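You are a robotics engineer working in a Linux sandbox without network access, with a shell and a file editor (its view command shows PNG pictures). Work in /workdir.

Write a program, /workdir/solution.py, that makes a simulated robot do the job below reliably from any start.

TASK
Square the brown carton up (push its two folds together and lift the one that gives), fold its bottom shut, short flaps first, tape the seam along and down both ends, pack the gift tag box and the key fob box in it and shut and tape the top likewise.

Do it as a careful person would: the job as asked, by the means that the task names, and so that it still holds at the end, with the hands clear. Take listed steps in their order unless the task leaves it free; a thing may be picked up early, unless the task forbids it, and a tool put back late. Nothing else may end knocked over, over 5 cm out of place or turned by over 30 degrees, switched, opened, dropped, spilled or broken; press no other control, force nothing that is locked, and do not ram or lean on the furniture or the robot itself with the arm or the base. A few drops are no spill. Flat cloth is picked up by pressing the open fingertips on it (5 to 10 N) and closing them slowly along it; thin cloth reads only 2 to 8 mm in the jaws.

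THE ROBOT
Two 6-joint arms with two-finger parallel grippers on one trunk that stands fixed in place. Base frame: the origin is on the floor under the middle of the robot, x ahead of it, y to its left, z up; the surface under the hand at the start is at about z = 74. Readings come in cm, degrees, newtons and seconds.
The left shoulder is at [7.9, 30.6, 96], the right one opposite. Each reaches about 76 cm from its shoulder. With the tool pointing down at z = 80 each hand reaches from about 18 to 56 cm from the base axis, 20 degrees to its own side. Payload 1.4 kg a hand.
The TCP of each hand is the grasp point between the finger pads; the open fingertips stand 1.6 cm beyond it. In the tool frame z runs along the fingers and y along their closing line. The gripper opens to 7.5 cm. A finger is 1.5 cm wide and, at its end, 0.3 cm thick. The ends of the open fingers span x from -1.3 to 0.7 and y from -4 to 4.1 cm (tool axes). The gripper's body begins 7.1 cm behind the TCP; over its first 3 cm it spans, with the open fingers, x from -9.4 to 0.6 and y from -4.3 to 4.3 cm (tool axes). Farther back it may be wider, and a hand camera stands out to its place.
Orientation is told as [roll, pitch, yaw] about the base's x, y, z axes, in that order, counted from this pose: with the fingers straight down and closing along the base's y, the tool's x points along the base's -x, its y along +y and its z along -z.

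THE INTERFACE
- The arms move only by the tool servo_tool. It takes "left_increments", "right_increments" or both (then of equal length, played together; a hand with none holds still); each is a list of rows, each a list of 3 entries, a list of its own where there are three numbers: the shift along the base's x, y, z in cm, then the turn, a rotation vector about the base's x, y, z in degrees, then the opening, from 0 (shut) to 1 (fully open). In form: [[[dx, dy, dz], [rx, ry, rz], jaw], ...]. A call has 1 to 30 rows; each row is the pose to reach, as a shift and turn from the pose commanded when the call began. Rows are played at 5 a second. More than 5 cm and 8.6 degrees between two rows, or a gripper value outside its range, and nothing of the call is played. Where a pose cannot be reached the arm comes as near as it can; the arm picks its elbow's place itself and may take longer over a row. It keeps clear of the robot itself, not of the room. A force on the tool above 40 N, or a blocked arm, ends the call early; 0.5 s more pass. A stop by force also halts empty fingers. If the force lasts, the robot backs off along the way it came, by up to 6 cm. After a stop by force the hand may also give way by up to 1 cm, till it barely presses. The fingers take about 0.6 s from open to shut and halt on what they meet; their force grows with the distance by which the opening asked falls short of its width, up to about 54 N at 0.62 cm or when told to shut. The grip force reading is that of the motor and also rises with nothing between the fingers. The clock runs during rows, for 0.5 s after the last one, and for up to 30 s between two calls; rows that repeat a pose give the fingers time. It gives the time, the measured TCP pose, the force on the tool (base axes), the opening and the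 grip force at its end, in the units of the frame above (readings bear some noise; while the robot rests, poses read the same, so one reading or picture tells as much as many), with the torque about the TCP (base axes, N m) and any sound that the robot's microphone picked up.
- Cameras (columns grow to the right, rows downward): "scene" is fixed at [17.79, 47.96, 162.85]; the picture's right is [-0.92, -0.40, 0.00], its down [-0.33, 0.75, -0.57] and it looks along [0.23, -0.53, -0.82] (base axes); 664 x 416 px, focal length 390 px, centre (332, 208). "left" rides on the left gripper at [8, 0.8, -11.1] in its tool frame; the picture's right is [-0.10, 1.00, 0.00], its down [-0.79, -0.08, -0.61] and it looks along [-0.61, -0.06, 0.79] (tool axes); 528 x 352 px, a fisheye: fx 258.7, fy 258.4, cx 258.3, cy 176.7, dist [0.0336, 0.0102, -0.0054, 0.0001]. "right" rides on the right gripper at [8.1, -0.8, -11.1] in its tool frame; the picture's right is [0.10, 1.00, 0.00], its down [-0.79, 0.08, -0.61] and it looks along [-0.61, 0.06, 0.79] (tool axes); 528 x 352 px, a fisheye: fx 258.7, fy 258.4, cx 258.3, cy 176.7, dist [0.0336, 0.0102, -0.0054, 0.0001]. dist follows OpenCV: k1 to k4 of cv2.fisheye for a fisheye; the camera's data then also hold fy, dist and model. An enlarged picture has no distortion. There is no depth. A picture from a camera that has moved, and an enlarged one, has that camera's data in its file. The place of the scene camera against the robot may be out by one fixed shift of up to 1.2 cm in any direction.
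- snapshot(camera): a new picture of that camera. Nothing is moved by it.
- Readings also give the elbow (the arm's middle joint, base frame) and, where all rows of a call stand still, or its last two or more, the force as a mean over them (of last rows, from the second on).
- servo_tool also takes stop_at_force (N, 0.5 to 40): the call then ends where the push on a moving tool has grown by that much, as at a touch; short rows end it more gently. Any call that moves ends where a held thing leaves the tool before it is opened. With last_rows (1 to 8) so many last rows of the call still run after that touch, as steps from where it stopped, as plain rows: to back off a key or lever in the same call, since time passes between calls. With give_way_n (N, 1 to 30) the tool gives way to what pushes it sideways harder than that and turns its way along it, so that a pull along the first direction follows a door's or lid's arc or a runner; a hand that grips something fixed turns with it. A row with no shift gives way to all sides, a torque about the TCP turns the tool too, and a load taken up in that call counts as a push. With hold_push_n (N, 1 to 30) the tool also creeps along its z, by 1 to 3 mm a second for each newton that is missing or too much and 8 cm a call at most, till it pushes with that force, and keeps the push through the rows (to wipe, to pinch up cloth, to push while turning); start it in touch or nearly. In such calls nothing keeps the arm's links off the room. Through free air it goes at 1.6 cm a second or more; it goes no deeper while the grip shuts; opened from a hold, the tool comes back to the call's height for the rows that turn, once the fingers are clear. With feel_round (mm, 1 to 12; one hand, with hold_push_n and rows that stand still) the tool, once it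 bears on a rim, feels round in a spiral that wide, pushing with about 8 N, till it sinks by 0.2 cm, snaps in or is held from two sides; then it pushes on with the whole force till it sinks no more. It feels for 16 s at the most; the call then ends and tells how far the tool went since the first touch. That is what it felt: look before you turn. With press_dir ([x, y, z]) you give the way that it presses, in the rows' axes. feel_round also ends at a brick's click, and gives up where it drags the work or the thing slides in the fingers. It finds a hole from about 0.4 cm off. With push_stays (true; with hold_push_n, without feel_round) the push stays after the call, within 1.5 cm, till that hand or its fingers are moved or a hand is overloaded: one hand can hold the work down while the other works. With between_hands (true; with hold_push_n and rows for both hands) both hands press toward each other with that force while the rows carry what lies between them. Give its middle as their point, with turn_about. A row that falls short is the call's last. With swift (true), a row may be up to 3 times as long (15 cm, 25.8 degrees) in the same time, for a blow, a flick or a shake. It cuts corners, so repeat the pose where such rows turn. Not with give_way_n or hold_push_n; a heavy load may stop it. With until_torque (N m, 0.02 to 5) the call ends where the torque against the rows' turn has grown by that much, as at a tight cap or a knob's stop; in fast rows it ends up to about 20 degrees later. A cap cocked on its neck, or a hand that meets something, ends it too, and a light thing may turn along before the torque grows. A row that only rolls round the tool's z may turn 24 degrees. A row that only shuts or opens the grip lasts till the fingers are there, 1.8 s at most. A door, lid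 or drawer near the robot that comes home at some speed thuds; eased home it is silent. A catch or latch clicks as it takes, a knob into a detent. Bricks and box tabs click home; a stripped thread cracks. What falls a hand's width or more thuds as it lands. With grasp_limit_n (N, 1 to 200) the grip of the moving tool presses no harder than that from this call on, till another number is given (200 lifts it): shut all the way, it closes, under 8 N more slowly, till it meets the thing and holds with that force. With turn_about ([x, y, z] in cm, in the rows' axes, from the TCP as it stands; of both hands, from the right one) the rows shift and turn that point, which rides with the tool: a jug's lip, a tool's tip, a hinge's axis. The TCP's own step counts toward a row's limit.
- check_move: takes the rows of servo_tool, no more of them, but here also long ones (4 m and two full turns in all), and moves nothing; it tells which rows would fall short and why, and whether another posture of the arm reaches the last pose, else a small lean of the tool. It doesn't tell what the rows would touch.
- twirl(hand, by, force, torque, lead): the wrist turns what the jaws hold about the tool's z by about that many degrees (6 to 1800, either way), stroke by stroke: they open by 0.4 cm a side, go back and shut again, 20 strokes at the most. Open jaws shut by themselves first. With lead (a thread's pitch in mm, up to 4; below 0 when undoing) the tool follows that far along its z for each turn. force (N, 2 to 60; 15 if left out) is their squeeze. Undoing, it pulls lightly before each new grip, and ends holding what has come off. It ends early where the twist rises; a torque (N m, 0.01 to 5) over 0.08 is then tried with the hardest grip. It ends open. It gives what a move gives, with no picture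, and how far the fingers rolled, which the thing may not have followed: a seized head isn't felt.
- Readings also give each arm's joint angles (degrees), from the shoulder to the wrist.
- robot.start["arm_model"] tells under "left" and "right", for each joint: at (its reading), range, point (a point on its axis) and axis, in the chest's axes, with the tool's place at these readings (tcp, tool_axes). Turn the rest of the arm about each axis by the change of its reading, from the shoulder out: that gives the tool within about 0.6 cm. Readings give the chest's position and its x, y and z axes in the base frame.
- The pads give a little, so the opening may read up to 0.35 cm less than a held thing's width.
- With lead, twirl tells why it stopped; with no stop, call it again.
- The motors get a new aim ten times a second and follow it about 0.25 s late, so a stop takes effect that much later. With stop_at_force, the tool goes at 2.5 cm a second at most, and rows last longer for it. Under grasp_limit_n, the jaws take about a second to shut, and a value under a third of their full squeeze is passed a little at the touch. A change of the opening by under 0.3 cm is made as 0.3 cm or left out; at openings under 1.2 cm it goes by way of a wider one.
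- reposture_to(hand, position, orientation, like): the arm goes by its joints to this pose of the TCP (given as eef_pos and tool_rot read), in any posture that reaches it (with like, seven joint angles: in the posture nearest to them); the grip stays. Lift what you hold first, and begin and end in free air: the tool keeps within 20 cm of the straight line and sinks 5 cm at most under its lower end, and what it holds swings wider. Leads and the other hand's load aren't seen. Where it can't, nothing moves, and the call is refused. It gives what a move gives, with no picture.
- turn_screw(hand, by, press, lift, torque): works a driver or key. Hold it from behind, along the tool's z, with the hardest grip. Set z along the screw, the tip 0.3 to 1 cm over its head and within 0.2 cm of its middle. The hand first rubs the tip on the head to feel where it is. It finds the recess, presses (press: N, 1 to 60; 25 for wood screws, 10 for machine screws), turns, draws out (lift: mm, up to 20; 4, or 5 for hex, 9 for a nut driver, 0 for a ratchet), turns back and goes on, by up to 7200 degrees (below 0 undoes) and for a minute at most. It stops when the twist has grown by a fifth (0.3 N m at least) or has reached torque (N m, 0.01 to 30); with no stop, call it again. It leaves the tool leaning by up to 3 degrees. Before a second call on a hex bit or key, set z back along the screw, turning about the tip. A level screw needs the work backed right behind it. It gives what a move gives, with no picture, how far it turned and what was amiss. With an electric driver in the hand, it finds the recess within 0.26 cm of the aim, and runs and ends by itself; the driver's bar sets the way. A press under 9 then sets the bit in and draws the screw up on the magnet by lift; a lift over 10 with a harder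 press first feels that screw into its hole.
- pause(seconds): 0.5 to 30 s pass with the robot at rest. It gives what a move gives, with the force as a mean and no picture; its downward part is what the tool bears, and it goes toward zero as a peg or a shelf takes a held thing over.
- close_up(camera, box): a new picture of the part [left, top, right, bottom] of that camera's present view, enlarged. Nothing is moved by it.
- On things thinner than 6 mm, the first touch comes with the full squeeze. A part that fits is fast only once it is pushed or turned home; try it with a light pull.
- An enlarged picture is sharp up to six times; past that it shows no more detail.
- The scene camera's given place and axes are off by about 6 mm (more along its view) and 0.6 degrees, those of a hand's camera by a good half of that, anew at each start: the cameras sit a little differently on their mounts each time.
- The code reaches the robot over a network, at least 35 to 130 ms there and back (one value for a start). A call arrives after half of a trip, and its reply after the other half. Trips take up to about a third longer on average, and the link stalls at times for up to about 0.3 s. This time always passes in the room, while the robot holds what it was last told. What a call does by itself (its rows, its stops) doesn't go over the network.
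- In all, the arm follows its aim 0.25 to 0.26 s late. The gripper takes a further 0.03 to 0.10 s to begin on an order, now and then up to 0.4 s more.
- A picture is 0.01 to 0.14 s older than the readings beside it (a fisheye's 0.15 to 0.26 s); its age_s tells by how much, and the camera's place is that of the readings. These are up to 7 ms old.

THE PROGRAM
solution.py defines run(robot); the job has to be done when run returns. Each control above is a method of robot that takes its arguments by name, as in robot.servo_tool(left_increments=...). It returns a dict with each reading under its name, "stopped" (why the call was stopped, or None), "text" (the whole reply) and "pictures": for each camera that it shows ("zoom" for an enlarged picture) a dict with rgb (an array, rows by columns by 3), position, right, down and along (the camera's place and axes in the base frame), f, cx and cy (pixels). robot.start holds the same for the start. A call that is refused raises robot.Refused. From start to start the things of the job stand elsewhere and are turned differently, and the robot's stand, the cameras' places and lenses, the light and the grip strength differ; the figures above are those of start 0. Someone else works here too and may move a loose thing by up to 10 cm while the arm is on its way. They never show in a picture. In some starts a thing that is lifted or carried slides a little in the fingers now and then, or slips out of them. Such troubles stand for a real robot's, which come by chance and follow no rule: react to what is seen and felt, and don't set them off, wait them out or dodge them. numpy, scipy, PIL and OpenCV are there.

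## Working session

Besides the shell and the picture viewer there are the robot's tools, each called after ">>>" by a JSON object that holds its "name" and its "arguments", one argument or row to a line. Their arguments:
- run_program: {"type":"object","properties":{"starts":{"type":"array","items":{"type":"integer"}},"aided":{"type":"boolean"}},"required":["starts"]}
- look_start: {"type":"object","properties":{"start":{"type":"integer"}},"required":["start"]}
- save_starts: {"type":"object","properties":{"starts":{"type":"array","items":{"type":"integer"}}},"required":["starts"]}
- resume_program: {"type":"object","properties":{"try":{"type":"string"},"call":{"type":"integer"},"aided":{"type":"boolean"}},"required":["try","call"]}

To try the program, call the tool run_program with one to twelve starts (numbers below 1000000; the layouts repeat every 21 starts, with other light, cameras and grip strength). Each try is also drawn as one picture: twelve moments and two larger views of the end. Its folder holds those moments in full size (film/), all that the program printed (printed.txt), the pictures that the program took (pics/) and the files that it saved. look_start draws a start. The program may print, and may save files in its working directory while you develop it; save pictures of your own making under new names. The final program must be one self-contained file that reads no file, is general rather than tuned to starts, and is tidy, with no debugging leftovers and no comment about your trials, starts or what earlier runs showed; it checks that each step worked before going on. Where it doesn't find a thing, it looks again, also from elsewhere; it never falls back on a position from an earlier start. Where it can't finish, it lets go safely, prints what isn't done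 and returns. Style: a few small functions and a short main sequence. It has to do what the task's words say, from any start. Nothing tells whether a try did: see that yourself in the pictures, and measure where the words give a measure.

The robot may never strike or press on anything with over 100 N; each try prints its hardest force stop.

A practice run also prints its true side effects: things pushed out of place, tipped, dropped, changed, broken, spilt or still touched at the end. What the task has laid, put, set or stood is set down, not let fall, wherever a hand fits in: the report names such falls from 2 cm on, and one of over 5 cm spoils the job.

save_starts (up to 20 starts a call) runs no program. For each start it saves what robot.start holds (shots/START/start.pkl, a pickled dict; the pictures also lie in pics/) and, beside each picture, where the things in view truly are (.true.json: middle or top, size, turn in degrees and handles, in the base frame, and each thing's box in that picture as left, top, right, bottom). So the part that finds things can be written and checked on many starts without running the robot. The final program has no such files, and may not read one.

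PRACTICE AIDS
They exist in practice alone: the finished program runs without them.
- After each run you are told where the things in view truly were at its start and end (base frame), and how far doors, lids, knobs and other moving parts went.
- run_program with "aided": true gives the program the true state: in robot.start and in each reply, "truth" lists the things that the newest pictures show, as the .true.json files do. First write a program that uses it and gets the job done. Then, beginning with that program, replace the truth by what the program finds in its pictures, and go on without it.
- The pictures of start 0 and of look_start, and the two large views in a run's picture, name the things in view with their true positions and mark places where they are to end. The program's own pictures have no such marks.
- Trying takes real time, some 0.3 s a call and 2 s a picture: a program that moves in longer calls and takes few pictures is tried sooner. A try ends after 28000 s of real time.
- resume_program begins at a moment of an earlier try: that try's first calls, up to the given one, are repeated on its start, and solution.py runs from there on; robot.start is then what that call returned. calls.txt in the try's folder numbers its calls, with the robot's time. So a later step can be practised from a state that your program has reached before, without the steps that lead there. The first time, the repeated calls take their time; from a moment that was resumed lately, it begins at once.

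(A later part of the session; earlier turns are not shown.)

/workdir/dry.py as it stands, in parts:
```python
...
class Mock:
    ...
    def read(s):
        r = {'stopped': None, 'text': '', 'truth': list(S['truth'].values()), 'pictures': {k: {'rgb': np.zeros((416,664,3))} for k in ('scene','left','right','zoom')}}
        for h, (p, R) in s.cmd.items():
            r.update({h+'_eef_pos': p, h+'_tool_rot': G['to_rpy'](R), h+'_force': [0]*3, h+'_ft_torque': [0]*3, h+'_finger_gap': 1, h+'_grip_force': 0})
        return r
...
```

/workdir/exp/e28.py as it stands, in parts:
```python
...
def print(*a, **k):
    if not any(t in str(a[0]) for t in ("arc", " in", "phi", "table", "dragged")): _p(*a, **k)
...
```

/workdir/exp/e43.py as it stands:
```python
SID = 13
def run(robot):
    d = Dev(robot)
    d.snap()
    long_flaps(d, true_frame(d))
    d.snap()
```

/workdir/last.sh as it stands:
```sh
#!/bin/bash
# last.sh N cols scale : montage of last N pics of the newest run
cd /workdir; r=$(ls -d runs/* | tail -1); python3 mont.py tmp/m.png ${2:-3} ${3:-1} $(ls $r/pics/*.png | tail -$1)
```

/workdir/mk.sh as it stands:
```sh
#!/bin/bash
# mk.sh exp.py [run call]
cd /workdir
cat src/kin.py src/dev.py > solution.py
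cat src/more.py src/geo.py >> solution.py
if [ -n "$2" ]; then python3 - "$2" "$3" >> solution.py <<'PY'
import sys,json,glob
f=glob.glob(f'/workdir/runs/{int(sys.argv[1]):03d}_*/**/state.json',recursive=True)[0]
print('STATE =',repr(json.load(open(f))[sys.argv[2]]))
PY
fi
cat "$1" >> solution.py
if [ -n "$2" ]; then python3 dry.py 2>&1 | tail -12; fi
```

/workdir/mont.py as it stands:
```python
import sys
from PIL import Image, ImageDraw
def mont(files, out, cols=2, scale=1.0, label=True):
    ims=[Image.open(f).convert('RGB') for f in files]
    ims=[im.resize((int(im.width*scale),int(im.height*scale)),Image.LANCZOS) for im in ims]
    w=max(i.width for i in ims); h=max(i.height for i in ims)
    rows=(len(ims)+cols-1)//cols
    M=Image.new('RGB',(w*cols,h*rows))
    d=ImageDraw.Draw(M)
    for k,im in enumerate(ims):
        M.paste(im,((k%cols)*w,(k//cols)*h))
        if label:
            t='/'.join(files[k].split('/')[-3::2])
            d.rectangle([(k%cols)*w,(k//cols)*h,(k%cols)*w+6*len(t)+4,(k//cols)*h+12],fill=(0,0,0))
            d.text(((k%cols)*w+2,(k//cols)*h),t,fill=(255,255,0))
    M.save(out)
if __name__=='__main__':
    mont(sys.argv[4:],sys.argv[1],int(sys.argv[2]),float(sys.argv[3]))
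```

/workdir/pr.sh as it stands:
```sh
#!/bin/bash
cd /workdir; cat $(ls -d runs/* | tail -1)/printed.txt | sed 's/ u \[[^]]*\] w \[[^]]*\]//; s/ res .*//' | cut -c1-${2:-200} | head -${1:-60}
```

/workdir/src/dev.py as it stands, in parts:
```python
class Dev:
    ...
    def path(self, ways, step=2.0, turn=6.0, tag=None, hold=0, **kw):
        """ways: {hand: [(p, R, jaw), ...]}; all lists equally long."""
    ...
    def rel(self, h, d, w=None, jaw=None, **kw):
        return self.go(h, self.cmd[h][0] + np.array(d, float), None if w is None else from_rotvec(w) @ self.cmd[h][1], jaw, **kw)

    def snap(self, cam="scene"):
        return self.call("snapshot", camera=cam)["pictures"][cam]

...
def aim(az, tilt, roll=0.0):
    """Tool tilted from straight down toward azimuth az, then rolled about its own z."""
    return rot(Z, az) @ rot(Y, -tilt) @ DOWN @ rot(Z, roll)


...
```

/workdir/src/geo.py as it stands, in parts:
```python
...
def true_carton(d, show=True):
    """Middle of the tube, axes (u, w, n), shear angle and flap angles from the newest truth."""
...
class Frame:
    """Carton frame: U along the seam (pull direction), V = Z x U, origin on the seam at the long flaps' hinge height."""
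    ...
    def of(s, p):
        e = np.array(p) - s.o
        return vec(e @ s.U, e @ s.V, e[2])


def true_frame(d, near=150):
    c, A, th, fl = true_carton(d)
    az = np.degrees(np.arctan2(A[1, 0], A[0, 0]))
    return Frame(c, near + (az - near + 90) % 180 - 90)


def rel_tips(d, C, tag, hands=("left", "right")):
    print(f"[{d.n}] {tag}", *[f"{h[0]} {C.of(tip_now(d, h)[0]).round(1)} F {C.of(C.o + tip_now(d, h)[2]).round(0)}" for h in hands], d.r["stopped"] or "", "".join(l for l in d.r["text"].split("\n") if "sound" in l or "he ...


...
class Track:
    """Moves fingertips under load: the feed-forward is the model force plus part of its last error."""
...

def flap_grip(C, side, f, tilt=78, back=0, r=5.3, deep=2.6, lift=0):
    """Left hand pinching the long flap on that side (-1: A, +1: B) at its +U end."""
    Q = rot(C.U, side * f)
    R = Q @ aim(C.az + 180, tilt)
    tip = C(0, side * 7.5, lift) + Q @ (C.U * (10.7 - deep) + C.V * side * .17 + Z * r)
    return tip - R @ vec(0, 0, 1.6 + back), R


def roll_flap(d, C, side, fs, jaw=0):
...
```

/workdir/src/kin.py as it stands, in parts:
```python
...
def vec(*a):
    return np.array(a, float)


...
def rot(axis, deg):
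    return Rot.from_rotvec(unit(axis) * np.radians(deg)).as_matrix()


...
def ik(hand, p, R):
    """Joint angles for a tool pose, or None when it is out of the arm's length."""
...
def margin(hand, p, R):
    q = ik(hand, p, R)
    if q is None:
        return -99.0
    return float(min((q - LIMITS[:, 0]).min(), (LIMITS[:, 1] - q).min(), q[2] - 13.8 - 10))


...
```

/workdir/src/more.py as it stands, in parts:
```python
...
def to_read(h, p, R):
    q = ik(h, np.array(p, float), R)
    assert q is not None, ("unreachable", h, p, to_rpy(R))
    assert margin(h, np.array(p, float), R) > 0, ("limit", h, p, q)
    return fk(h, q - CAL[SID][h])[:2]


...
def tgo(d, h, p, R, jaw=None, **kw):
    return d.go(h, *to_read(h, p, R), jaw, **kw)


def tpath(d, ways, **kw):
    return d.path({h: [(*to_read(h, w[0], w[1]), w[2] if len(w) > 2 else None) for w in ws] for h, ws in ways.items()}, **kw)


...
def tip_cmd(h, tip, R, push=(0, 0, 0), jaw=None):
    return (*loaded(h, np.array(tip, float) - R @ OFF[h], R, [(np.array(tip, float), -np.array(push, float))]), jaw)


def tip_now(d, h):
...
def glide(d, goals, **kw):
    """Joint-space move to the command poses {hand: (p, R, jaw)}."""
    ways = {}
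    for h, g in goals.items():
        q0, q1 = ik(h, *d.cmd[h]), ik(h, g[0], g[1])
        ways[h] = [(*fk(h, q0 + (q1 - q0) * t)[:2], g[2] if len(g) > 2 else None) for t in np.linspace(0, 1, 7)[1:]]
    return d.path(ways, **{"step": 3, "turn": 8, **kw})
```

```bash
cd /workdir && cat tmp/lib.py; cat > tmp/t3.py <<'EOF'
exec(open('/workdir/tmp/lib.py').read())
for cz in (86.65, 79.4):
  for az, c in ((90,(43.8,0)), (110,(43.8,0)), (130,(44,-2)), (148,(44,-2)), (148,(47,-4))):
    for tilt in (70, 80):
      C = Frame(vec(*c, cz), az)
      print(cz, az, c, tilt, *[(s, [int(margin("left", *flap_grip(C, s, f, tilt, back=b))) for f, b in ((0,6),(0,0),(45,0),(45,6),(85,0))]) for s in (-1, 1)], ik("left", *flap_grip(C, -1, 85, tilt)).round(0), ik("left", *flap_grip(C, 1, 85, tilt)).round(0))
EOF
python3 tmp/t3.py
```

```text
exec(open('/workdir/src/kin.py').read()+open('/workdir/src/dev.py').read()+open('/workdir/src/more.py').read()+open('/workdir/src/geo.py').read())Traceback (most recent call last):
  File "/workdir/tmp/t3.py", line 6, in <module>
    print(cz, az, c, tilt, *[(s, [int(margin("left", *flap_grip(C, s, f, tilt, back=b))) for f, b in ((0,6),(0,0),(45,0),(45,6),(85,0))]) for s in (-1, 1)], ik("left", *flap_grip(C, -1, 85, tilt)).round(0), ik("left", *flap_grip(C, 1, 85, tilt)).round(0))
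                                                                                                                                                                                                               ^^^^^^^^^^^^^^^^^^^^^^^^^^^^^^^^^^^^^^^^^^^^
AttributeError: 'NoneType' object has no attribute 'round'
```

```bash
cd /workdir && sed -i 's/, ik("left", \*flap_grip(C, -1, 85, tilt)).round(0), ik("left", \*flap_grip(C, 1, 85, tilt)).round(0))/, *[None if (q := ik("left", *flap_grip(C, s, 85, tilt))) is None else q.round(0) for s in (-1, 1)])/' tmp/t3.py && python3 tmp/t3.py
```

```text
86.65 90 (43.8, 0) 70 (-1, [10, 19, 26, 18, 2]) (1, [18, 21, 2, -25, -99]) [-12.  33. 146. -86.  58.  88.] None
86.65 90 (43.8, 0) 80 (-1, [5, 9, 14, 6, 5]) (1, [8, 11, 5, -22, -43]) [ -8.  36. 139. -83.  72.  88.] [ -6.  72.  54. 131.  86.  82.]
86.65 110 (43.8, 0) 70 (-1, [25, 31, 28, 22, -10]) (1, [31, 31, 19, 13, 5]) [-25.  31. 159. -98.  25.  86.] [ -8.  38. 127. -62.  82. -73.]
86.65 110 (43.8, 0) 80 (-1, [17, 25, 27, 20, -10]) (1, [18, 21, 22, 12, 7]) [-18.  32. 157. -98.  42.  86.] [ -7.  37. 136. -80.  73. -82.]
86.65 130 (44, -2) 70 (-1, [35, 40, 23, 14, -9]) (1, [24, 30, 29, 23, 1]) [-49.  31. 158. -97. -19.  85.] [-17.  33. 146. -86.  53. -83.]
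86.65 130 (44, -2) 80 (-1, [23, 31, 18, 6, -14]) (1, [12, 20, 20, 10, -6]) [ -42.   32.  161. -102.   -2.   85.] [-20.  33. 153. -95.  40. -84.]
86.65 148 (44, -2) 70 (-1, [25, 30, 28, 21, 0]) (1, [33, 39, 23, 14, -8]) [-63.  33. 147. -88. -51.  83.] [-30.  31. 157. -96.  22. -85.]
86.65 148 (44, -2) 80 (-1, [12, 20, 19, 9, -7]) (1, [21, 29, 17, 6, -13]) [-59.  33. 154. -96. -37.  84.] [ -36.   32.  160. -102.    6.  -85.]
86.65 148 (47, -4) 70 (-1, [30, 37, 35, 27, 5]) (1, [39, 45, 31, 20, -1]) [-60.  36. 140. -83. -48.  83.] [-30.  33. 149. -90.  22. -85.]
86.65 148 (47, -4) 80 (-1, [18, 28, 27, 16, -1]) (1, [27, 36, 25, 13, -6]) [-56.  35. 146. -90. -34.  84.] [-36.  33. 152. -95.   6. -85.]
79.4 90 (43.8, 0) 70 (-1, [18, 19, 26, 18, -13]) (1, [18, 21, 13, -12, -99]) [ -12.   54.  141. -101.   58.   88.] None
79.4 90 (43.8, 0) 80 (-1, [8, 9, 14, 6, -8]) (1, [8, 11, 5, -10, -37]) [ -8.  55. 135. -97.  72.  88.] [ -6.  83.  49. 125.  86.  82.]
79.4 110 (43.8, 0) 70 (-1, [25, 31, 24, 14, -30]) (1, [18, 21, 19, 13, 5]) [ -25.   57.  153. -118.   25.   86.] [ -8.  53. 124. -74.  82. -73.]
79.4 110 (43.8, 0) 80 (-1, [17, 25, 10, 12, -28]) (1, [8, 14, 22, 12, -5]) [ -18.   57.  151. -116.   42.   86.] [ -7.  55. 131. -93.  73. -82.]
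79.4 130 (44, -2) 70 (-1, [24, 32, 18, 5, -27]) (1, [12, 20, 24, 15, -14]) [ -49.   56.  152. -116.  -19.   85.] [ -17.   54.  141. -102.   53.  -83.]
79.4 130 (44, -2) 80 (-1, [15, 23, 0, -9, -33]) (1, [1, 13, 2, -2, -23]) [ -42.   59.  154. -122.   -2.   85.] [ -20.   56.  147. -111.   40.  -84.]
79.4 148 (44, -2) 70 (-1, [12, 21, 23, 13, -15]) (1, [22, 30, 18, 6, -27]) [ -63.   54.  142. -104.  -51.   83.] [ -30.   56.  151. -115.   22.  -85.]
79.4 148 (44, -2) 80 (-1, [2, 14, 1, -4, -24]) (1, [13, 22, -1, -9, -33]) [ -59.   56.  148. -113.  -37.   84.] [ -36.   59.  154. -121.    6.  -85.]
79.4 148 (47, -4) 70 (-1, [19, 29, 28, 21, -8]) (1, [29, 38, 22, 14, -17]) [-60.  54. 135. -97. -48.  83.] [ -30.   54.  143. -106.   22.  -85.]
79.4 148 (47, -4) 80 (-1, [9, 19, 6, 1, -16]) (1, [20, 25, 4, -2, -23]) [ -56.   55.  141. -105.  -34.   84.] [ -36.   56.  146. -111.    6.  -85.]
```

```bash
cd /workdir && cat >> src/geo.py <<'EOF'


def long_flaps(d, C):
    go = Track(d)
    def left(u, v, z, gap, push=(0,0,0), lean=0):
        return C(u, v, z), rot(C.U, -lean) @ aim(C.az + 180, 52), np.array(push, float), gap / 7.5
    def load(f, r):
        return max(0, min(3.4 * f, 44 + .1 * f)) / r
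    def right(f, r, tilt, u=5, extra=0, dv=0):
        a = np.radians(f)
        return C(u, dv + 7.5 - r*np.sin(a) + .35*np.cos(a), r*np.cos(a) + .35*np.sin(a)), aim(C.az - 90, tilt), -(load(f, r) + extra)*(C.V*np.cos(a) + Z*np.sin(a)), 0
    at = lambda h: C.of(tip_now(d, h)[0])
    glide(d, {"left": tip_cmd("left", *left(11, -6, 8, 4.2)), "right": tip_cmd("right", *right(-35, 8, 70))})
    d.path({"left": [tip_cmd("left", *left(7, -5.8, 3, 4.2)), tip_cmd("left", *left(7, -5.8, -.3, 4.2, lean=5))], "right": [tip_cmd("right", *right(f, 7, 76)) for f in (-20, -2)]}, step=1); rel_tips(d, C, "held"); true_carton(d)
    for f, tilt in ((10, 76), (20, 76), (32, 72), (45, 64), (60, 56), (75, 50), (88, 45)):
        r = np.interp(f, [20, 60], [7, 6])
        for k in range(4):
            g = right(f, r, tilt)
            go({"right": g, "left": left(7, -5.8, -.3, 4.2, -Z*1 + C.V * load(f, r) * np.cos(np.radians(f)), lean=5)}, gain=.9, cap=6); rel_tips(d, C, f"f {f}"); true_carton(d)
            if f > 70 or (at("right")[1] - C.of(g[0])[1]) - (at("left")[1] + 5.8) < .6: break
    go({"right": (*right(90, 5.8, 45, extra=3), Z)}); rel_tips(d, C, "pin"); true_carton(d)
    C = true_frame(d)
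    def left2(f, r, gap, extra=0, u=7):
        a = np.radians(f)
        return left(u, -7.5 + r*np.sin(a) - .35*np.cos(a) + gap/2, r*np.cos(a) + .35*np.sin(a), gap, load(f, r)*(C.V*np.cos(a) - Z*np.sin(a)) - Z*extra)
    go = Track(d)
    d.path({"left": [tip_cmd("left", *left2(-3, 6.4, 4.2))], "right": [tip_cmd("right", *right(90, 5.8, 45, u=-2, extra=1))]}, step=.7); rel_tips(d, C, "up"); true_carton(d)
    for f in (0, 10, 20, 32, 45, 60, 75, 88):
        r = np.interp(f, [15, 60], [6.4, 5.6])
        p, R, F, jaw = right(90, 5.8, 45, u=-2, extra=10)
        go({"left": left2(f, r, 4.2), "right": (p, R, F - C.V * .6 * load(f, r) * np.cos(np.radians(f)), jaw, Z)}, cap=3); rel_tips(d, C, f"f {f}"); true_carton(d)
    d.path({"left": [tip_cmd("left", *left2(90, 5.4, 4.2, 12))]}, step=.7); rel_tips(d, C, "both"); true_carton(d)
    d.path({"right": [tip_cmd("right", *right(90, 5.8, 45, u=-2, extra=-9)), tip_cmd("right", *right(40, 9, 45, u=-2, extra=-5.3))]}, step=1); rel_tips(d, C, "free"); true_carton(d)
EOF
./mk.sh exp/e43.py 65 96
```

```text
dry ok, calls to 121
```

>>> {"name": "resume_program", "arguments": {
  "try": "runs/065_start13",
  "call": 96,
  "aided": true
}}

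```text
start 13: the program ran to its end; ended at 248 s after 23 calls; force stops 1, the hardest at 40 N; side effects: carton back is still touched; carton left bottom is still touched; carton back bottom is still touched; picture: runs/067_start13/film.png
truly, at the start (base frame, cm): brown carton middle [45.3, -11.9, 74.2], turned -90.0 degrees; gift tag box middle [62.5, 8.4, 77.7], turned -69.0 degrees; brown carton inside top [40.9, -11.9, 81.8], turned -90.0 degrees; key fob box middle [48.1, 21.5, 77.0], turned -135.0 degrees; brown carton back bottom flap middle [36.4, -26.9, 75.1], turned to 0.0 degrees (shut 90.0, open 0.0); brown carton back wall middle [45.3, -26.9, 75.1], turned to 178.0 degrees (shut 90.0, open 0.0); brown carton back top flap middle [54.2, -27.0, 75.1], turned to 0.0 degrees (shut 90.0, open 0.0); blue tape gun middle [59.5, -46.9, 76.9], turned -22.0 degrees
truly, at the end (base frame, cm): brown carton middle [31.6, -15.5, 86.7], turned -35.0 degrees; gift tag box middle [64.8, 18.5, 77.7], turned -91.0 degrees; brown carton inside top [36.0, -9.2, 91.1], turned -35.0 degrees; key fob box middle [62.5, 29.4, 77.0], turned -91.0 degrees; brown carton back bottom flap middle [41.3, -2.5, 95.4], turned to -11.5 degrees (shut 90.0, open 0.0); brown carton left bottom flap middle [29.2, -4.6, 88.6], turned to 134.6 degrees (shut 90.0, open 0.0); brown carton left wall middle [27.0, -3.0, 86.6], turned to 87.6 degrees (shut 90.0, open 0.0); brown carton right bottom flap middle [42.4, -13.5, 90.5], turned to 102.6 degrees (shut 90.0, open 0.0); brown carton back wall middle [40.8, -3.2, 86.6], turned to 92.4 degrees (shut 90.0, open 0.0); brown carton front bottom flap middle [33.4, -12.9, 93.9], turned to 53.9 degrees (shut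 90.0, open 0.0); brown carton right wall middle [45.4, -15.7, 86.6], turned to 87.6 degrees (shut 90.0, open 0.0); brown carton left top flap middle [27.1, -3.1, 78.1], turned to 1.2 degrees (shut 90.0, open 0.0); brown carton back top flap middle [41.2, -2.7, 77.7], turned to -9.6 degrees (shut 90.0, open 0.0); brown carton right top flap middle [45.4, -15.8, 78.1], turned to -0.0 degrees (shut 90.0, open 0.0)
truly, parts that move: brown carton back bottom flap turns from 90 (shut) to 0 (open) degrees: 0 at the start, -12.3 to 3.2 on the way, -11.5 at the end; brown carton back wall turns from 90 (shut) to 0 (open) degrees: 178 at the start, 92.3 to 178 on the way, 92.4 at the end; brown carton back top flap turns from 90 (shut) to 0 (open) degrees: 0 at the start, -9.8 to 4.2 on the way, -9.6 at the end; brown carton front bottom flap turns from 90 (shut) to 0 (open) degrees: -1.4 at the start, -1.4 to 91.5 on the way, 53.9 at the end; brown carton left bottom flap turns from 90 (shut) to 0 (open) degrees: 102.8 at the start, 102.8 to 134.6 on the way, 134.6 at the end; brown carton right bottom flap turns from 90 (shut) to 0 (open) degrees: 102.8 at the start, 102.6 to 102.8 on the way, 102.6 at the end; brown carton left wall turns from 90 (shut) to 0 (open) degrees: 87.4 at the start, 87.4 to 87.7 on the way, 87.6 at the end; brown carton right wall turns from 90 (shut) to 0 (open) degrees: 87.4 at the start, 87.4 to 87.7 on the way, 87.6 at the end
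3.  -1.5 86.6] u [ 0.89 -0.46  0.  ] w [ 0. -0. -1.] th 87.4 {'FBF': 90.9, 'RBF': 102.8, 'BTF': 3.7, 'LBF': 110.7} res 0.04 12
[110] f 10 l [ 7.3 -3.4  6.2] F [0. 0. 0.] r [-2.3 -0.1  1.1] F [0. 0. 0.] stopped in row 6 (right hand): the force on the tool passed its limit at 40 N (the readings are from after the stop); the commanded pose is now the measured one 
   [110] carton [41.8 -3.6 86.6] u [ 0.88 -0.47  0.  ] w [ 0. -0. -1.] th 87.4 {'FBF': 73.7, 'RBF': 102.7, 'LBF': 103.6} res 0.08 12
[111] f 20 l [ 7.9 -1.2  5.2] F [1. 0. 1.] r [ 0.4  5.4 -5. ] F [-0. -0. 10.]  
   [111] carton [36.7 -8.6 86.6] u [ 0.82 -0.57 -0.  ] w [-0. -0. -1.] th 87.6 {'FBF': 90.6, 'FTF': 2.7, 'RBF': 102.7, 'BBF': -7.8, 'BTF': -2.4, 'LBF': 102.8} res 0.06 12
[112] f 32 l [ 8.2 -0.3  3.9] F [1. 0. 1.] r [ 0.4  5.5 -5. ] F [-0. -1. 10.]  
   [112] carton [36.7 -8.6 86.6] u [ 0.82 -0.57 -0.  ] w [ 0.  0. -1.] th 87.6 {'FBF': 90.6, 'FTF': 3.0, 'RBF': 102.6, 'BBF': -8.2, 'BTF': -2.6, 'LBF': 102.8} res 0.06 12
[113] f 45 l [8.9 0.  1.9] F [0. 1. 1.] r [ 0.3  5.6 -5.1] F [-0. -1. 10.]  
   [113] carton [36.7 -8.7 86.6] u [ 0.82 -0.57 -0.  ] w [-0.  0. -1.] th 87.6 {'FBF': 90.6, 'FTF': 3.4, 'RBF': 102.6, 'BBF': -8.5, 'BTF': -3.0, 'LBF': 102.8} res 0.06 12
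[114] f 60 l [ 9.6  0.1 -0. ] F [1. 1. 2.] r [ 0.4  5.8 -5.1] F [-0. -2. 10.]  
   [114] carton [36.6 -8.8 86.6] u [ 0.82 -0.57  0.  ] w [ 0.  0. -1.] th 87.5 {'FBF': 90.7, 'FTF': 4.6, 'RBF': 102.6, 'BBF': -8.7, 'BTF': -4.2, 'LBF': 103.2} res 0.08 12
[115] f 75 l [ 9.1 -0.2 -1. ] F [1. 1. 3.] r [ 0.4  6.  -5.3] F [-0. -3.  9.]  
   [115] carton [36.5 -8.9 86.6] u [ 0.82 -0.57  0.  ] w [ 0.  0. -1.] th 87.6 {'FBF': 91.1, 'FTF': 5.6, 'RBF': 102.6, 'BBF': -9.4, 'BTF': -5.2, 'LBF': 119.7} res 0.08 12
[116] f 88 l [ 9.  -0.3 -1.6] F [3. 1. 6.] r [ 0.4  6.3 -5.4] F [-1. -3.  9.]  
   [116] carton [36.3 -9.2 86.6] u [ 0.82 -0.57  0.  ] w [ 0. -0. -1.] th 87.6 {'FBF': 91.3, 'FTF': 7.7, 'RBF': 102.6, 'BBF': -10.4, 'BTF': -7.3, 'LBF': 125.7} res 0.06 12
[117] both l [10.   0.1 -3. ] F [ 1.  2. 19.] r [ 0.5  6.7 -5.6] F [-1. -3.  9.]  
   [117] carton [36.2 -9.4 86.5] u [ 0.82 -0.57  0.  ] w [ 0.  0. -1.] th 87.7 {'FBF': 91.5, 'FTF': 10.1, 'RBF': 102.6, 'BBF': -12.3, 'BTF': -9.8, 'LBF': 134.6} res 0.08 12
[118] free l [10.  -0.1 -3. ] F [ 1.  2. 19.] r [-1.3  3.5  5.3] F [ 0.  2. -2.]  
   [118] carton [36.2 -9.3 86.6] u [ 0.82 -0.57  0.  ] w [-0. -0. -1.] th 87.6 {'FBF': 53.9, 'RBF': 102.6, 'BBF': -11.5, 'BTF': -9.6, 'LBF': 134.6} res 0.07 12
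```

```bash
cd /workdir && ./pr.sh 34
```

```text
   [97] carton [42.8 -1.8 86.6] th 87.4 {'RBF': 102.8, 'LBF': 102.8}
[99] held l [ 6.9 -5.9 -0. ] F [1. 0. 1.] r [5.1 8.2 6.8] F [0. 2. 1.]  
   [99] carton [42.8 -1.9 86.6] th 87.4 {'RBF': 102.8, 'LBF': 102.8}
[100] f 10 l [ 6.8 -5.2 -0.1] F [ 0. -3.  1.] r [5.  6.7 6.9] F [-0.  5.  1.]  
   [100] carton [42.7 -2.  86.7] th 87.4 {'FBF': 9.7, 'RBF': 102.8, 'LBF': 102.8}
[101] f 20 l [ 6.8 -5.5 -0.1] F [-0. -4.  1.] r [4.5 5.6 6.8] F [-1.  9.  3.]  
   [101] carton [43.4 -1.6 86.7] th 87.4 {'FBF': 15.3, 'RBF': 102.8, 'BBF': 3.2, 'LBF': 102.8}
[102] f 32 l [ 6.9 -5.8 -0.2] F [-1. -4.  1.] r [4.5 4.3 6.3] F [-1. 12.  6.]  
   [102] carton [43.6 -1.3 86.6] th 87.4 {'FBF': 25.4, 'RBF': 102.8, 'BBF': 3.2, 'BTF': 3.6, 'LBF': 102.8}
[103] f 45 l [ 6.9 -5.8 -0.2] F [-1. -3.  1.] r [4.7 2.7 5.3] F [-2.  6.  6.]  
   [103] carton [43.6 -1.3 86.6] th 87.4 {'FBF': 42.5, 'RBF': 102.8, 'BBF': 3.2, 'BTF': 3.6, 'LBF': 102.8}
[104] f 60 l [ 6.9 -5.8 -0.2] F [-1. -2.  1.] r [4.8 1.7 4. ] F [-2.  1.  6.]  
   [104] carton [43.5 -1.4 86.6] th 87.4 {'FBF': 58.2, 'RBF': 102.8, 'BBF': 3.0, 'BTF': 2.9, 'LBF': 102.8}
[105] f 75 l [ 7.1 -5.8 -0.3] F [-0. -0.  2.] r [5.2 1.7 1.7] F [-2. -1.  7.]  
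   [105] carton [43.3 -1.7 86.6] th 87.4 {'FBF': 80.0, 'FTF': 3.8, 'RBF': 102.8, 'LBF': 106.0}
[106] f 88 l [ 7.4 -6.6 -0.7] F [-0.  0.  1.] r [6.1 2.5 0.6] F [-0.  2. 11.]  
   [106] carton [42.8 -1.8 86.6] th 87.4 {'FBF': 90.9, 'FTF': 3.6, 'RBF': 102.8, 'LBF': 111.7}
[107] pin l [ 7.4 -6.6 -0.8] F [-0.  0.  1.] r [6.  2.2 0.4] F [ 1.  4. 17.]  
   [107] carton [43.  -1.4 86.6] th 87.4 {'FBF': 90.9, 'RBF': 102.8, 'BTF': 4.2, 'LBF': 111.8}
   [107] carton [43.  -1.4 86.6] th 87.4 {'FBF': 90.9, 'RBF': 102.8, 'BTF': 4.2, 'LBF': 111.8}
[108] up l [ 7.  -6.1  6.1] F [-1. -0. -1.] r [-2.   1.5  0.5] F [-0. -0. 10.]  
   [108] carton [43.  -1.5 86.6] th 87.4 {'FBF': 90.9, 'RBF': 102.8, 'BTF': 3.7, 'LBF': 110.7}
[109] f 0 l [ 7.  -5.8  6.2] F [-1.  0. -1.] r [-1.8  2.   0.1] F [-0. -0. 19.]  
   [109] carton [43.  -1.5 86.6] th 87.4 {'FBF': 90.9, 'RBF': 102.8, 'BTF': 3.7, 'LBF': 110.7}
[110] f 10 l [ 7.3 -3.4  6.2] F [0. 0. 0.] r [-2.3 -0.1  1.1] F [0. 0. 0.] stopped in row 6 (right hand): the force on the tool passed its limit at 40 N (the readings are from after the stop); the com
   [110] carton [41.8 -3.6 86.6] th 87.4 {'FBF': 73.7, 'RBF': 102.7, 'LBF': 103.6}
[111] f 20 l [ 7.9 -1.2  5.2] F [1. 0. 1.] r [ 0.4  5.4 -5. ] F [-0. -0. 10.]  
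   [111] carton [36.7 -8.6 86.6] th 87.6 {'FBF': 90.6, 'FTF': 2.7, 'RBF': 102.7, 'BBF': -7.8, 'BTF': -2.4, 'LBF': 102.8}
[112] f 32 l [ 8.2 -0.3  3.9] F [1. 0. 1.] r [ 0.4  5.5 -5. ] F [-0. -1. 10.]  
   [112] carton [36.7 -8.6 86.6] th 87.6 {'FBF': 90.6, 'FTF': 3.0, 'RBF': 102.6, 'BBF': -8.2, 'BTF': -2.6, 'LBF': 102.8}
[113] f 45 l [8.9 0.  1.9] F [0. 1. 1.] r [ 0.3  5.6 -5.1] F [-0. -1. 10.]  
   [113] carton [36.7 -8.7 86.6] th 87.6 {'FBF': 90.6, 'FTF': 3.4, 'RBF': 102.6, 'BBF': -8.5, 'BTF': -3.0, 'LBF': 102.8}
[114] f 60 l [ 9.6  0.1 -0. ] F [1. 1. 2.] r [ 0.4  5.8 -5.1] F [-0. -2. 10.]  
   [114] carton [36.6 -8.8 86.6] th 87.5 {'FBF': 90.7, 'FTF': 4.6, 'RBF': 102.6, 'BBF': -8.7, 'BTF': -4.2, 'LBF': 103.2}
```

```bash
cd /workdir
cat > exp/e45.py <<'EOF'
SID = 13
def run(robot):
    d = Dev(robot)
    C = true_frame(d)
    d.rel("left", Z*3 + C.U*10)
    for tilt in (45, 25, 8):
        R = aim(C.az - 90, tilt)
        for dirn, name in ((C.U, "U"), (-C.V, "-V")):
            C = true_frame(d)
            p = C(0, 2.8, .45)
            d.path({"right": [tip_cmd("right", p + Z, R), tip_cmd("right", p, R, -Z*13)]}, step=.7); rel_tips(d, C, f"tilt {tilt} {name}", ["right"])
            p = tip_now(d, "right")[0]
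            for F in (2, 4):
                d.path({"right": [tip_cmd("right", p, R, -Z*13 + dirn*F)]}, step=.7); rel_tips(d, C, f"  F {F}", ["right"])
                print("      carton", C.of(true_carton(d, False)[0] + Z*5.05).round(1))
                if np.linalg.norm(tip_now(d, "right")[0] - p) > 1.2: break
            d.path({"right": [tip_cmd("right", tip_now(d, "right")[0] + Z, R)]}, step=.7)
EOF
./mk.sh exp/e45.py 67 108
```

```text
dry ok, calls to 129
```

>>> {"name": "resume_program", "arguments": {
  "try": "runs/067_start13",
  "call": 108,
  "aided": true
}}

```text
start 13: the program crashed; ended at 261 s after 17 calls; force stops 0; side effects: carton front bottom is still touched; picture: runs/068_start13/film.png
truly, at the start (base frame, cm): brown carton middle [45.3, -11.9, 74.2], turned -90.0 degrees; gift tag box middle [62.5, 8.4, 77.7], turned -69.0 degrees; brown carton inside top [40.9, -11.9, 81.8], turned -90.0 degrees; key fob box middle [48.1, 21.5, 77.0], turned -135.0 degrees; brown carton back bottom flap middle [36.4, -26.9, 75.1], turned to 0.0 degrees (shut 90.0, open 0.0); brown carton back wall middle [45.3, -26.9, 75.1], turned to 178.0 degrees (shut 90.0, open 0.0); brown carton back top flap middle [54.2, -27.0, 75.1], turned to 0.0 degrees (shut 90.0, open 0.0); blue tape gun middle [59.5, -46.9, 76.9], turned -22.0 degrees
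truly, at the end (base frame, cm): brown carton middle [44.5, -8.2, 86.6], turned -25.0 degrees; gift tag box middle [64.8, 18.5, 77.7], turned -91.0 degrees; brown carton inside top [47.8, -1.3, 91.1], turned -25.0 degrees; key fob box middle [62.5, 29.4, 77.0], turned -91.0 degrees; brown carton front bottom flap middle [46.1, -5.0, 93.0], turned to 70.8 degrees (shut 90.0, open 0.0); brown carton left bottom flap middle [41.3, 1.6, 90.5], turned to 102.7 degrees (shut 90.0, open 0.0); brown carton right bottom flap middle [54.9, -4.5, 90.5], turned to 102.6 degrees (shut 90.0, open 0.0); brown carton back bottom flap middle [51.7, 5.3, 95.5], turned to 1.4 degrees (shut 90.0, open 0.0); brown carton left wall middle [38.0, 3.4, 86.6], turned to 87.4 degrees (shut 90.0, open 0.0); brown carton back wall middle [51.7, 5.4, 86.6], turned to 92.6 degrees (shut 90.0, open 0.0); brown carton right wall middle [58.2, -6.2, 86.6], turned to 87.4 degrees (shut 90.0, open 0.0); brown carton front top flap middle [44.5, -8.2, 77.8], turned to -0.0 degrees (shut 90.0, open 0.0); brown carton left top flap middle [38.1, 3.3, 78.2], turned to 1.2 degrees (shut 90.0, open 0.0); brown carton back top flap middle [51.6, 5.2, 77.8], turned to 3.2 degrees (shut 90.0, open 0.0); brown carton right top flap middle [58.2, -6.2, 78.2], turned to -0.0 degrees (shut 90.0, open 0.0); leaflet middle [86.3, -10.6, 87.3], turned -100.0 degrees
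truly, parts that move: brown carton back bottom flap turns from 90 (shut) to 0 (open) degrees: 0 at the start, -0.2 to 3.2 on the way, 1.4 at the end; brown carton back wall turns from 90 (shut) to 0 (open) degrees: 178 at the start, 92.1 to 178 on the way, 92.6 at the end; brown carton back top flap turns from 90 (shut) to 0 (open) degrees: 0 at the start, 0 to 4.9 on the way, 3.2 at the end; brown carton front bottom flap turns from 90 (shut) to 0 (open) degrees: -1.4 at the start, -1.4 to 90.9 on the way, 70.8 at the end; brown carton left bottom flap turns from 90 (shut) to 0 (open) degrees: 102.8 at the start, 102.7 to 111.8 on the way, 102.7 at the end; brown carton right bottom flap turns from 90 (shut) to 0 (open) degrees: 102.8 at the start, 102.6 to 102.8 on the way, 102.6 at the end; brown carton left wall turns from 90 (shut) to 0 (open) degrees: 87.4 at the start, 87.4 to 87.9 on the way, 87.4 at the end; brown carton right wall turns from 90 (shut) to 0 (open) degrees: 87.4 at the start, 87.4 to 87.9 on the way, 87.4 at the end
BF': 110.7} res 0.04 12
   [109] carton [43.  -1.5 86.6] u [ 0.89 -0.46  0.  ] w [ 0. -0. -1.] th 87.4 {'FBF': 90.9, 'RBF': 102.8, 'BTF': 3.7, 'LBF': 110.6} res 0.04 12
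[110] tilt 45 U r [-0.5  3.2  0.4] F [-1.  2. 14.]  
[111]   F 2 r [0.5 3.2 0.4] F [-1.  1. 14.]  
      carton [0.2 0.5 0. ]
[112]   F 4 r [2.  3.2 0.4] F [-1.  0. 14.]  
      carton [0.2 0.5 0. ]
   [113] carton [43.  -1.3 86.6] u [ 0.89 -0.46  0.  ] w [-0. -0. -1.] th 87.4 {'FBF': 73.4, 'RBF': 102.7, 'LBF': 102.8} res 0.06 12
[114] tilt 45 -V r [0.5 3.2 0.4] F [ 0.  1. 14.]  
[115]   F 2 r [0.4 2.9 0.5] F [-0.  1. 12.]  
      carton [-1.6 -0.2 -0. ]
[116]   F 4 r [0.6 2.4 0.6] F [-0.  1. 11.]  
      carton [-1.6 -0.2 -0. ]
   [117] carton [45.  -1.2 86.6] u [ 0.89 -0.45 -0.  ] w [-0. -0. -1.] th 87.4 {'FBF': 71.2, 'RBF': 102.7, 'LBF': 102.8} res 0.06 12
[118] tilt 25 U r [0.4 2.9 0.3] F [ 0.  0. 13.]  
[119]   F 2 r [0.8 2.9 0.3] F [-2. -0. 13.]  
      carton [-1.6 -0.1 -0. ]
[120]   F 4 r [0.9 2.9 0.3] F [-4. -0. 13.]  
      carton [-1.6 -0.1 -0. ]
   [121] carton [46.6 -1.7 86.6] u [ 0.9  -0.44  0.  ] w [-0. -0. -1.] th 87.4 {'FBF': 72.0, 'RBF': 102.6, 'LBF': 102.7} res 0.06 12
[122] tilt 25 -V r [0.6 2.9 0.3] F [ 1.  0. 13.]  
[123]   F 2 r [0.8 2.5 0.4] F [ 0.  1. 13.]  
      carton [-1.3 -0.6 -0. ]
[124]   F 4 r [0.8 2.1 0.4] F [ 0.  3. 12.]  
      carton [-1.3 -0.9 -0. ]
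   [125] carton [48.1 -1.4 86.6] u [ 0.9  -0.43 -0.  ] w [-0.  0. -1.] th 87.4 {'FBF': 70.8, 'RBF': 102.6, 'BTF': 3.2, 'LBF': 102.7} res 0.07 12
Traceback (most recent call last):
  File "solution.py", line 778, in run
    d.path({"right": [tip_cmd("right", p + Z, R), tip_cmd("right", p, R, -Z*13)]}, step=.7); rel_tips(d, C, f"tilt {tilt} {name}", ["right"])
                      ~~~~~~~^^^^^^^^^^^^^^^^^^^
  File "solution.py", line 375, in tip_cmd
    return (*loaded(h, np.array(tip, float) - R @ OFF[h], R, [(np.array(tip, float), -np.array(push, float))]), jaw)
             ~~~~~~^^^^^^^^^^^^^^^^^^^^^^^^^^^^^^^^^^^^^^^^^^^^^^^^^^^^^^^^^^^^^^^^^^^^^^^^^^^^^^^^^^^^^^^^^^^
  File "solution.py", line 337, in loaded
    assert q is not None, ("unreachable", h, p, to_rpy(R))
           ^^^^^^^^^^^^^
AssertionError: ('unreachable', 'right', array([46.68, -4.42, 94.69]), array([-0.  , -8.  , 63.89]))
```

```bash
cd /workdir
python3 - <<'EOF'
import re
s=open('/workdir/src/geo.py').read()
s=s.replace("def flap_grip(C, side, f, tilt=78,","def flap_grip(C, side, f, tilt=70,")
open('/workdir/src/geo.py','w').write(s)
EOF
cat > exp/e44.py <<'EOF'
SID = 13
def carry(d, C, side, f, c1, az):
    c0 = C.o - Z*5.05; c1 = vec(*c1, c0[2])
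    Cs = [Frame(c0 + (c1 - c0) * t, C.az + (az - C.az) * t) for t in np.linspace(0, 1, 5)[1:]]
    tpath(d, {"left": [flap_grip(F, side, f, lift=.3) for F in Cs] + [flap_grip(Cs[-1], side, f)]}, step=1.2, turn=5)
    print("want", c1, Cs[-1].U); true_carton(d)
    return Cs[-1]
def run(robot):
    d = Dev(robot)
    C = true_frame(d, 90)
    glide(d, {"left": (*to_read("left", *flap_grip(C, -1, 0, back=6)), .45)})
    tgo(d, "left", *flap_grip(C, -1, 0), step=1)
    d.go("left", jaw=0, hold=4)
    for fs in ([0], [15, 30], [45, 60], [70, 80]): roll_flap(d, C, -1, fs)
    d.snap()
    roll_flap(d, C, -1, [70, 55, 42])
    C = carry(d, C, -1, 42, (44, -1), 112)
    d.go("left", jaw=.45, hold=4); tgo(d, "left", *flap_grip(C, -1, 42, back=5)); true_carton(d)
    tpath(d, {"left": [flap_grip(C, 1, 0, back=5), flap_grip(C, 1, 0)]}, step=1.5)
    d.go("left", jaw=0, hold=4)
    for fs in ([0], [15, 30], [45, 60], [70, 80]): roll_flap(d, C, 1, fs)
    roll_flap(d, C, 1, [70, 55, 42])
    C = carry(d, C, 1, 42, (44, -2), 148)
    d.go("left", jaw=.45, hold=4); tgo(d, "left", *flap_grip(C, 1, 42, r=11))
    d.snap(); true_carton(d)
EOF
./mk.sh exp/e44.py 65 89
```

```text
dry ok, calls to 112
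```

>>> {"name": "resume_program", "arguments": {
  "try": "runs/065_start13",
  "call": 89,
  "aided": true
}}

```text
start 13: the program ran to its end; ended at 228 s after 23 calls; force stops 0; side effects: none; picture: runs/069_start13/film.png
truly, at the start (base frame, cm): brown carton middle [45.3, -11.9, 74.2], turned -90.0 degrees; gift tag box middle [62.5, 8.4, 77.7], turned -69.0 degrees; brown carton inside top [40.9, -11.9, 81.8], turned -90.0 degrees; key fob box middle [48.1, 21.5, 77.0], turned -135.0 degrees; brown carton back bottom flap middle [36.4, -26.9, 75.1], turned to 0.0 degrees (shut 90.0, open 0.0); brown carton back wall middle [45.3, -26.9, 75.1], turned to 178.0 degrees (shut 90.0, open 0.0); brown carton back top flap middle [54.2, -27.0, 75.1], turned to 0.0 degrees (shut 90.0, open 0.0); blue tape gun middle [59.5, -46.9, 76.9], turned -22.0 degrees
truly, at the end (base frame, cm): brown carton middle [39.6, -8.1, 86.6], turned -33.0 degrees; gift tag box middle [64.8, 18.5, 77.7], turned -91.0 degrees; brown carton inside top [43.8, -1.6, 91.1], turned -33.0 degrees; key fob box middle [62.5, 29.4, 77.0], turned -91.0 degrees; brown carton left bottom flap middle [37.8, 2.1, 90.5], turned to 102.7 degrees (shut 90.0, open 0.0); brown carton front bottom flap middle [40.9, -6.2, 94.8], turned to 35.6 degrees (shut 90.0, open 0.0); brown carton back bottom flap middle [47.3, 2.5, 94.7], turned to 37.4 degrees (shut 90.0, open 0.0); brown carton left wall middle [34.8, 4.3, 86.6], turned to 87.4 degrees (shut 90.0, open 0.0); brown carton right bottom flap middle [50.5, -5.8, 90.5], turned to 102.7 degrees (shut 90.0, open 0.0); brown carton back wall middle [48.6, 4.4, 86.6], turned to 92.6 degrees (shut 90.0, open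 0.0); brown carton right wall middle [53.5, -7.9, 86.6], turned to 87.4 degrees (shut 90.0, open 0.0); brown carton left top flap middle [34.8, 4.3, 78.2], turned to 1.2 degrees (shut 90.0, open 0.0); brown carton front top flap middle [39.6, -8.1, 77.8], turned to -0.4 degrees (shut 90.0, open 0.0); brown carton back top flap middle [48.6, 4.4, 77.8], turned to 0.4 degrees (shut 90.0, open 0.0); brown carton right top flap middle [53.5, -7.9, 78.2], turned to -0.0 degrees (shut 90.0, open 0.0); blue tape gun middle [46.3, -49.5, 76.9], turned -105.0 degrees
truly, parts that move: brown carton back bottom flap turns from 90 (shut) to 0 (open) degrees: 0 at the start, -1.5 to 77.6 on the way, 37.4 at the end; brown carton back wall turns from 90 (shut) to 0 (open) degrees: 178 at the start, 88.8 to 178 on the way, 92.6 at the end; brown carton back top flap turns from 90 (shut) to 0 (open) degrees: 0 at the start, 0 to 2.1 on the way, 0.4 at the end; brown carton right bottom flap turns from 90 (shut) to 0 (open) degrees: 60.1 at the start, 60.1 to 168.5 on the way, 102.7 at the end; brown carton left bottom flap turns from 90 (shut) to 0 (open) degrees: 58.3 at the start, 58.3 to 168.5 on the way, 102.7 at the end; brown carton right wall turns from 90 (shut) to 0 (open) degrees: 87.2 at the start, 87.2 to 91.3 on the way, 87.4 at the end; brown carton left wall turns from 90 (shut) to 0 (open) degrees: 87.2 at the start, 87.2 to 91.3 on the way, 87.4 at the end; brown carton front bottom flap turns from 90 (shut) to 0 (open) degrees: -1.5 at the start, -1.5 to 73.5 on the way, 35.6 at the end
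roll 30 err [-0.   0.1  0.2] [1.8 0.4 0.3] gap 0.26 50.7
   [94] carton [43.7 -0.2 86.7] u [ 0.02 -1.    0.  ] w [ 0. -0. -1.] th 87.4 {'RBF': 102.8, 'BBF': 27.3, 'LBF': 102.8} res 0.07 12
[95] roll 60 err [-0.   0.1 -0. ] [ 1.7  0.6 -0.2] gap 0.26 50.7
   [95] carton [43.8 -0.2 86.7] u [ 0.01 -1.    0.01] w [ 0.   -0.01 -1.  ] th 87.4 {'RBF': 102.8, 'BBF': 57.8, 'LBF': 102.8} res 0.06 12
[96] roll 80 err [-0.   0.2 -0.2] [ 1.9  0.4 -0.4] gap 0.26 51.4
   [96] carton [43.8 -0.3 86.7] u [ 0. -1.  0.] w [ 0. -0. -1.] th 87.5 {'RBF': 102.8, 'BBF': 77.6, 'LBF': 102.8} res 0.08 12
[98] roll 42 err [-0.   0.2 -0. ] [ 0.2 -0.2  0.1] gap 0.26 50.6
   [98] carton [43.8 -0.4 86.7] u [ 0.01 -1.   -0.  ] w [ 0.  0. -1.] th 87.4 {'RBF': 102.8, 'BBF': 41.8, 'LBF': 102.8} res 0.08 12
want [44.   -1.   86.64] [-0.37  0.93  0.  ]
   [99] carton [43.9 -1.  86.7] u [ 0.35 -0.94  0.  ] w [-0. -0. -1.] th 87.4 {'RBF': 102.7, 'BBF': 41.6, 'LBF': 102.8} res 0.07 12
   [101] carton [43.9 -1.  86.6] u [ 0.35 -0.94 -0.  ] w [-0. -0. -1.] th 87.4 {'RBF': 102.7, 'BBF': 37.8, 'LBF': 102.8} res 0.07 12
[104] roll 0 err [ 0.   0.1 -0.1] [-0.2  0.  -0. ] gap 0.26 50.9
   [104] carton [43.9 -0.9 86.6] u [ 0.36 -0.93 -0.  ] w [ 0.  0. -1.] th 87.4 {'RBF': 102.7, 'BBF': 37.8, 'LBF': 102.8} res 0.07 12
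[105] roll 30 err [-0.4 -0.9  1.1] [-4.3  2.   0.5] gap 0.26 50.6
   [105] carton [44.9 -0.7 87.5] u [ 0.37 -0.93  0.03] w [-0.06 -0.06 -1.  ] th 91.3 {'FBF': 20.2, 'RBF': 102.7, 'BBF': 37.8, 'LBF': 102.8} res 0.07 12
[106] roll 60 err [-0.3 -0.5  0.8] [-3.8  1.4  0.2] gap 0.26 50.7
   [106] carton [44.6 -0.8 87.3] u [ 0.37 -0.93  0.02] w [-0.05 -0.04 -1.  ] th 89.8 {'FBF': 51.8, 'RBF': 102.7, 'BBF': 37.7, 'LBF': 102.8} res 0.06 12
[107] roll 80 err [-0.1 -0.3  0.6] [-2.4  1.2  0.4] gap 0.26 51.0
   [107] carton [44.5 -0.8 87.1] u [ 0.37 -0.93  0.01] w [-0.05 -0.03 -1.  ] th 87.4 {'FBF': 73.5, 'RBF': 102.7, 'BBF': 37.4, 'LBF': 102.7} res 0.07 12
[108] roll 42 err [-0. -0. -0.] [-0.1  0.2 -0.2] gap 0.26 50.5
   [108] carton [44.1 -0.9 86.8] u [ 0.36 -0.93 -0.  ] w [-0.02 -0.01 -1.  ] th 87.4 {'FBF': 40.2, 'RBF': 102.7, 'BBF': 37.4, 'LBF': 102.7} res 0.06 12
want [44.   -2.   86.64] [-0.85  0.53  0.  ]
   [109] carton [44.1 -1.7 86.8] u [ 0.84 -0.55  0.  ] w [-0.   -0.01 -1.  ] th 87.4 {'FBF': 40.3, 'RBF': 102.7, 'BBF': 37.4, 'LBF': 102.7} res 0.05 12
   [112] carton [44.1 -1.8 86.6] u [ 0.84 -0.55 -0.  ] w [-0.  0. -1.] th 87.4 {'FBF': 35.6, 'RBF': 102.7, 'BBF': 37.4, 'LBF': 102.7} res 0.07 12
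```

```bash
cd /workdir && ./pr.sh 12; ./last.sh 2 2 1.3
```

```text
   [89] carton [43.8 -0.3 86.6] th 87.7 {'RBF': 102.8, 'LBF': 102.9}
[93] roll 0 err [ 0.   0.1 -0.1] [ 0.4  0.2 -0.1] gap 0.26 51.2
   [93] carton [43.8 -0.2 86.6] th 87.4 {'RBF': 102.8, 'LBF': 102.8}
[94] roll 30 err [-0.   0.1  0.2] [1.8 0.4 0.3] gap 0.26 50.7
   [94] carton [43.7 -0.2 86.7] th 87.4 {'RBF': 102.8, 'BBF': 27.3, 'LBF': 102.8}
[95] roll 60 err [-0.   0.1 -0. ] [ 1.7  0.6 -0.2] gap 0.26 50.7
   [95] carton [43.8 -0.2 86.7] th 87.4 {'RBF': 102.8, 'BBF': 57.8, 'LBF': 102.8}
[96] roll 80 err [-0.   0.2 -0.2] [ 1.9  0.4 -0.4] gap 0.26 51.4
   [96] carton [43.8 -0.3 86.7] th 87.5 {'RBF': 102.8, 'BBF': 77.6, 'LBF': 102.8}
[98] roll 42 err [-0.   0.2 -0. ] [ 0.2 -0.2  0.1] gap 0.26 50.6
   [98] carton [43.8 -0.4 86.7] th 87.4 {'RBF': 102.8, 'BBF': 41.8, 'LBF': 102.8}
want [44.   -1.   86.64] [-0.37  0.93  0.  ]
```

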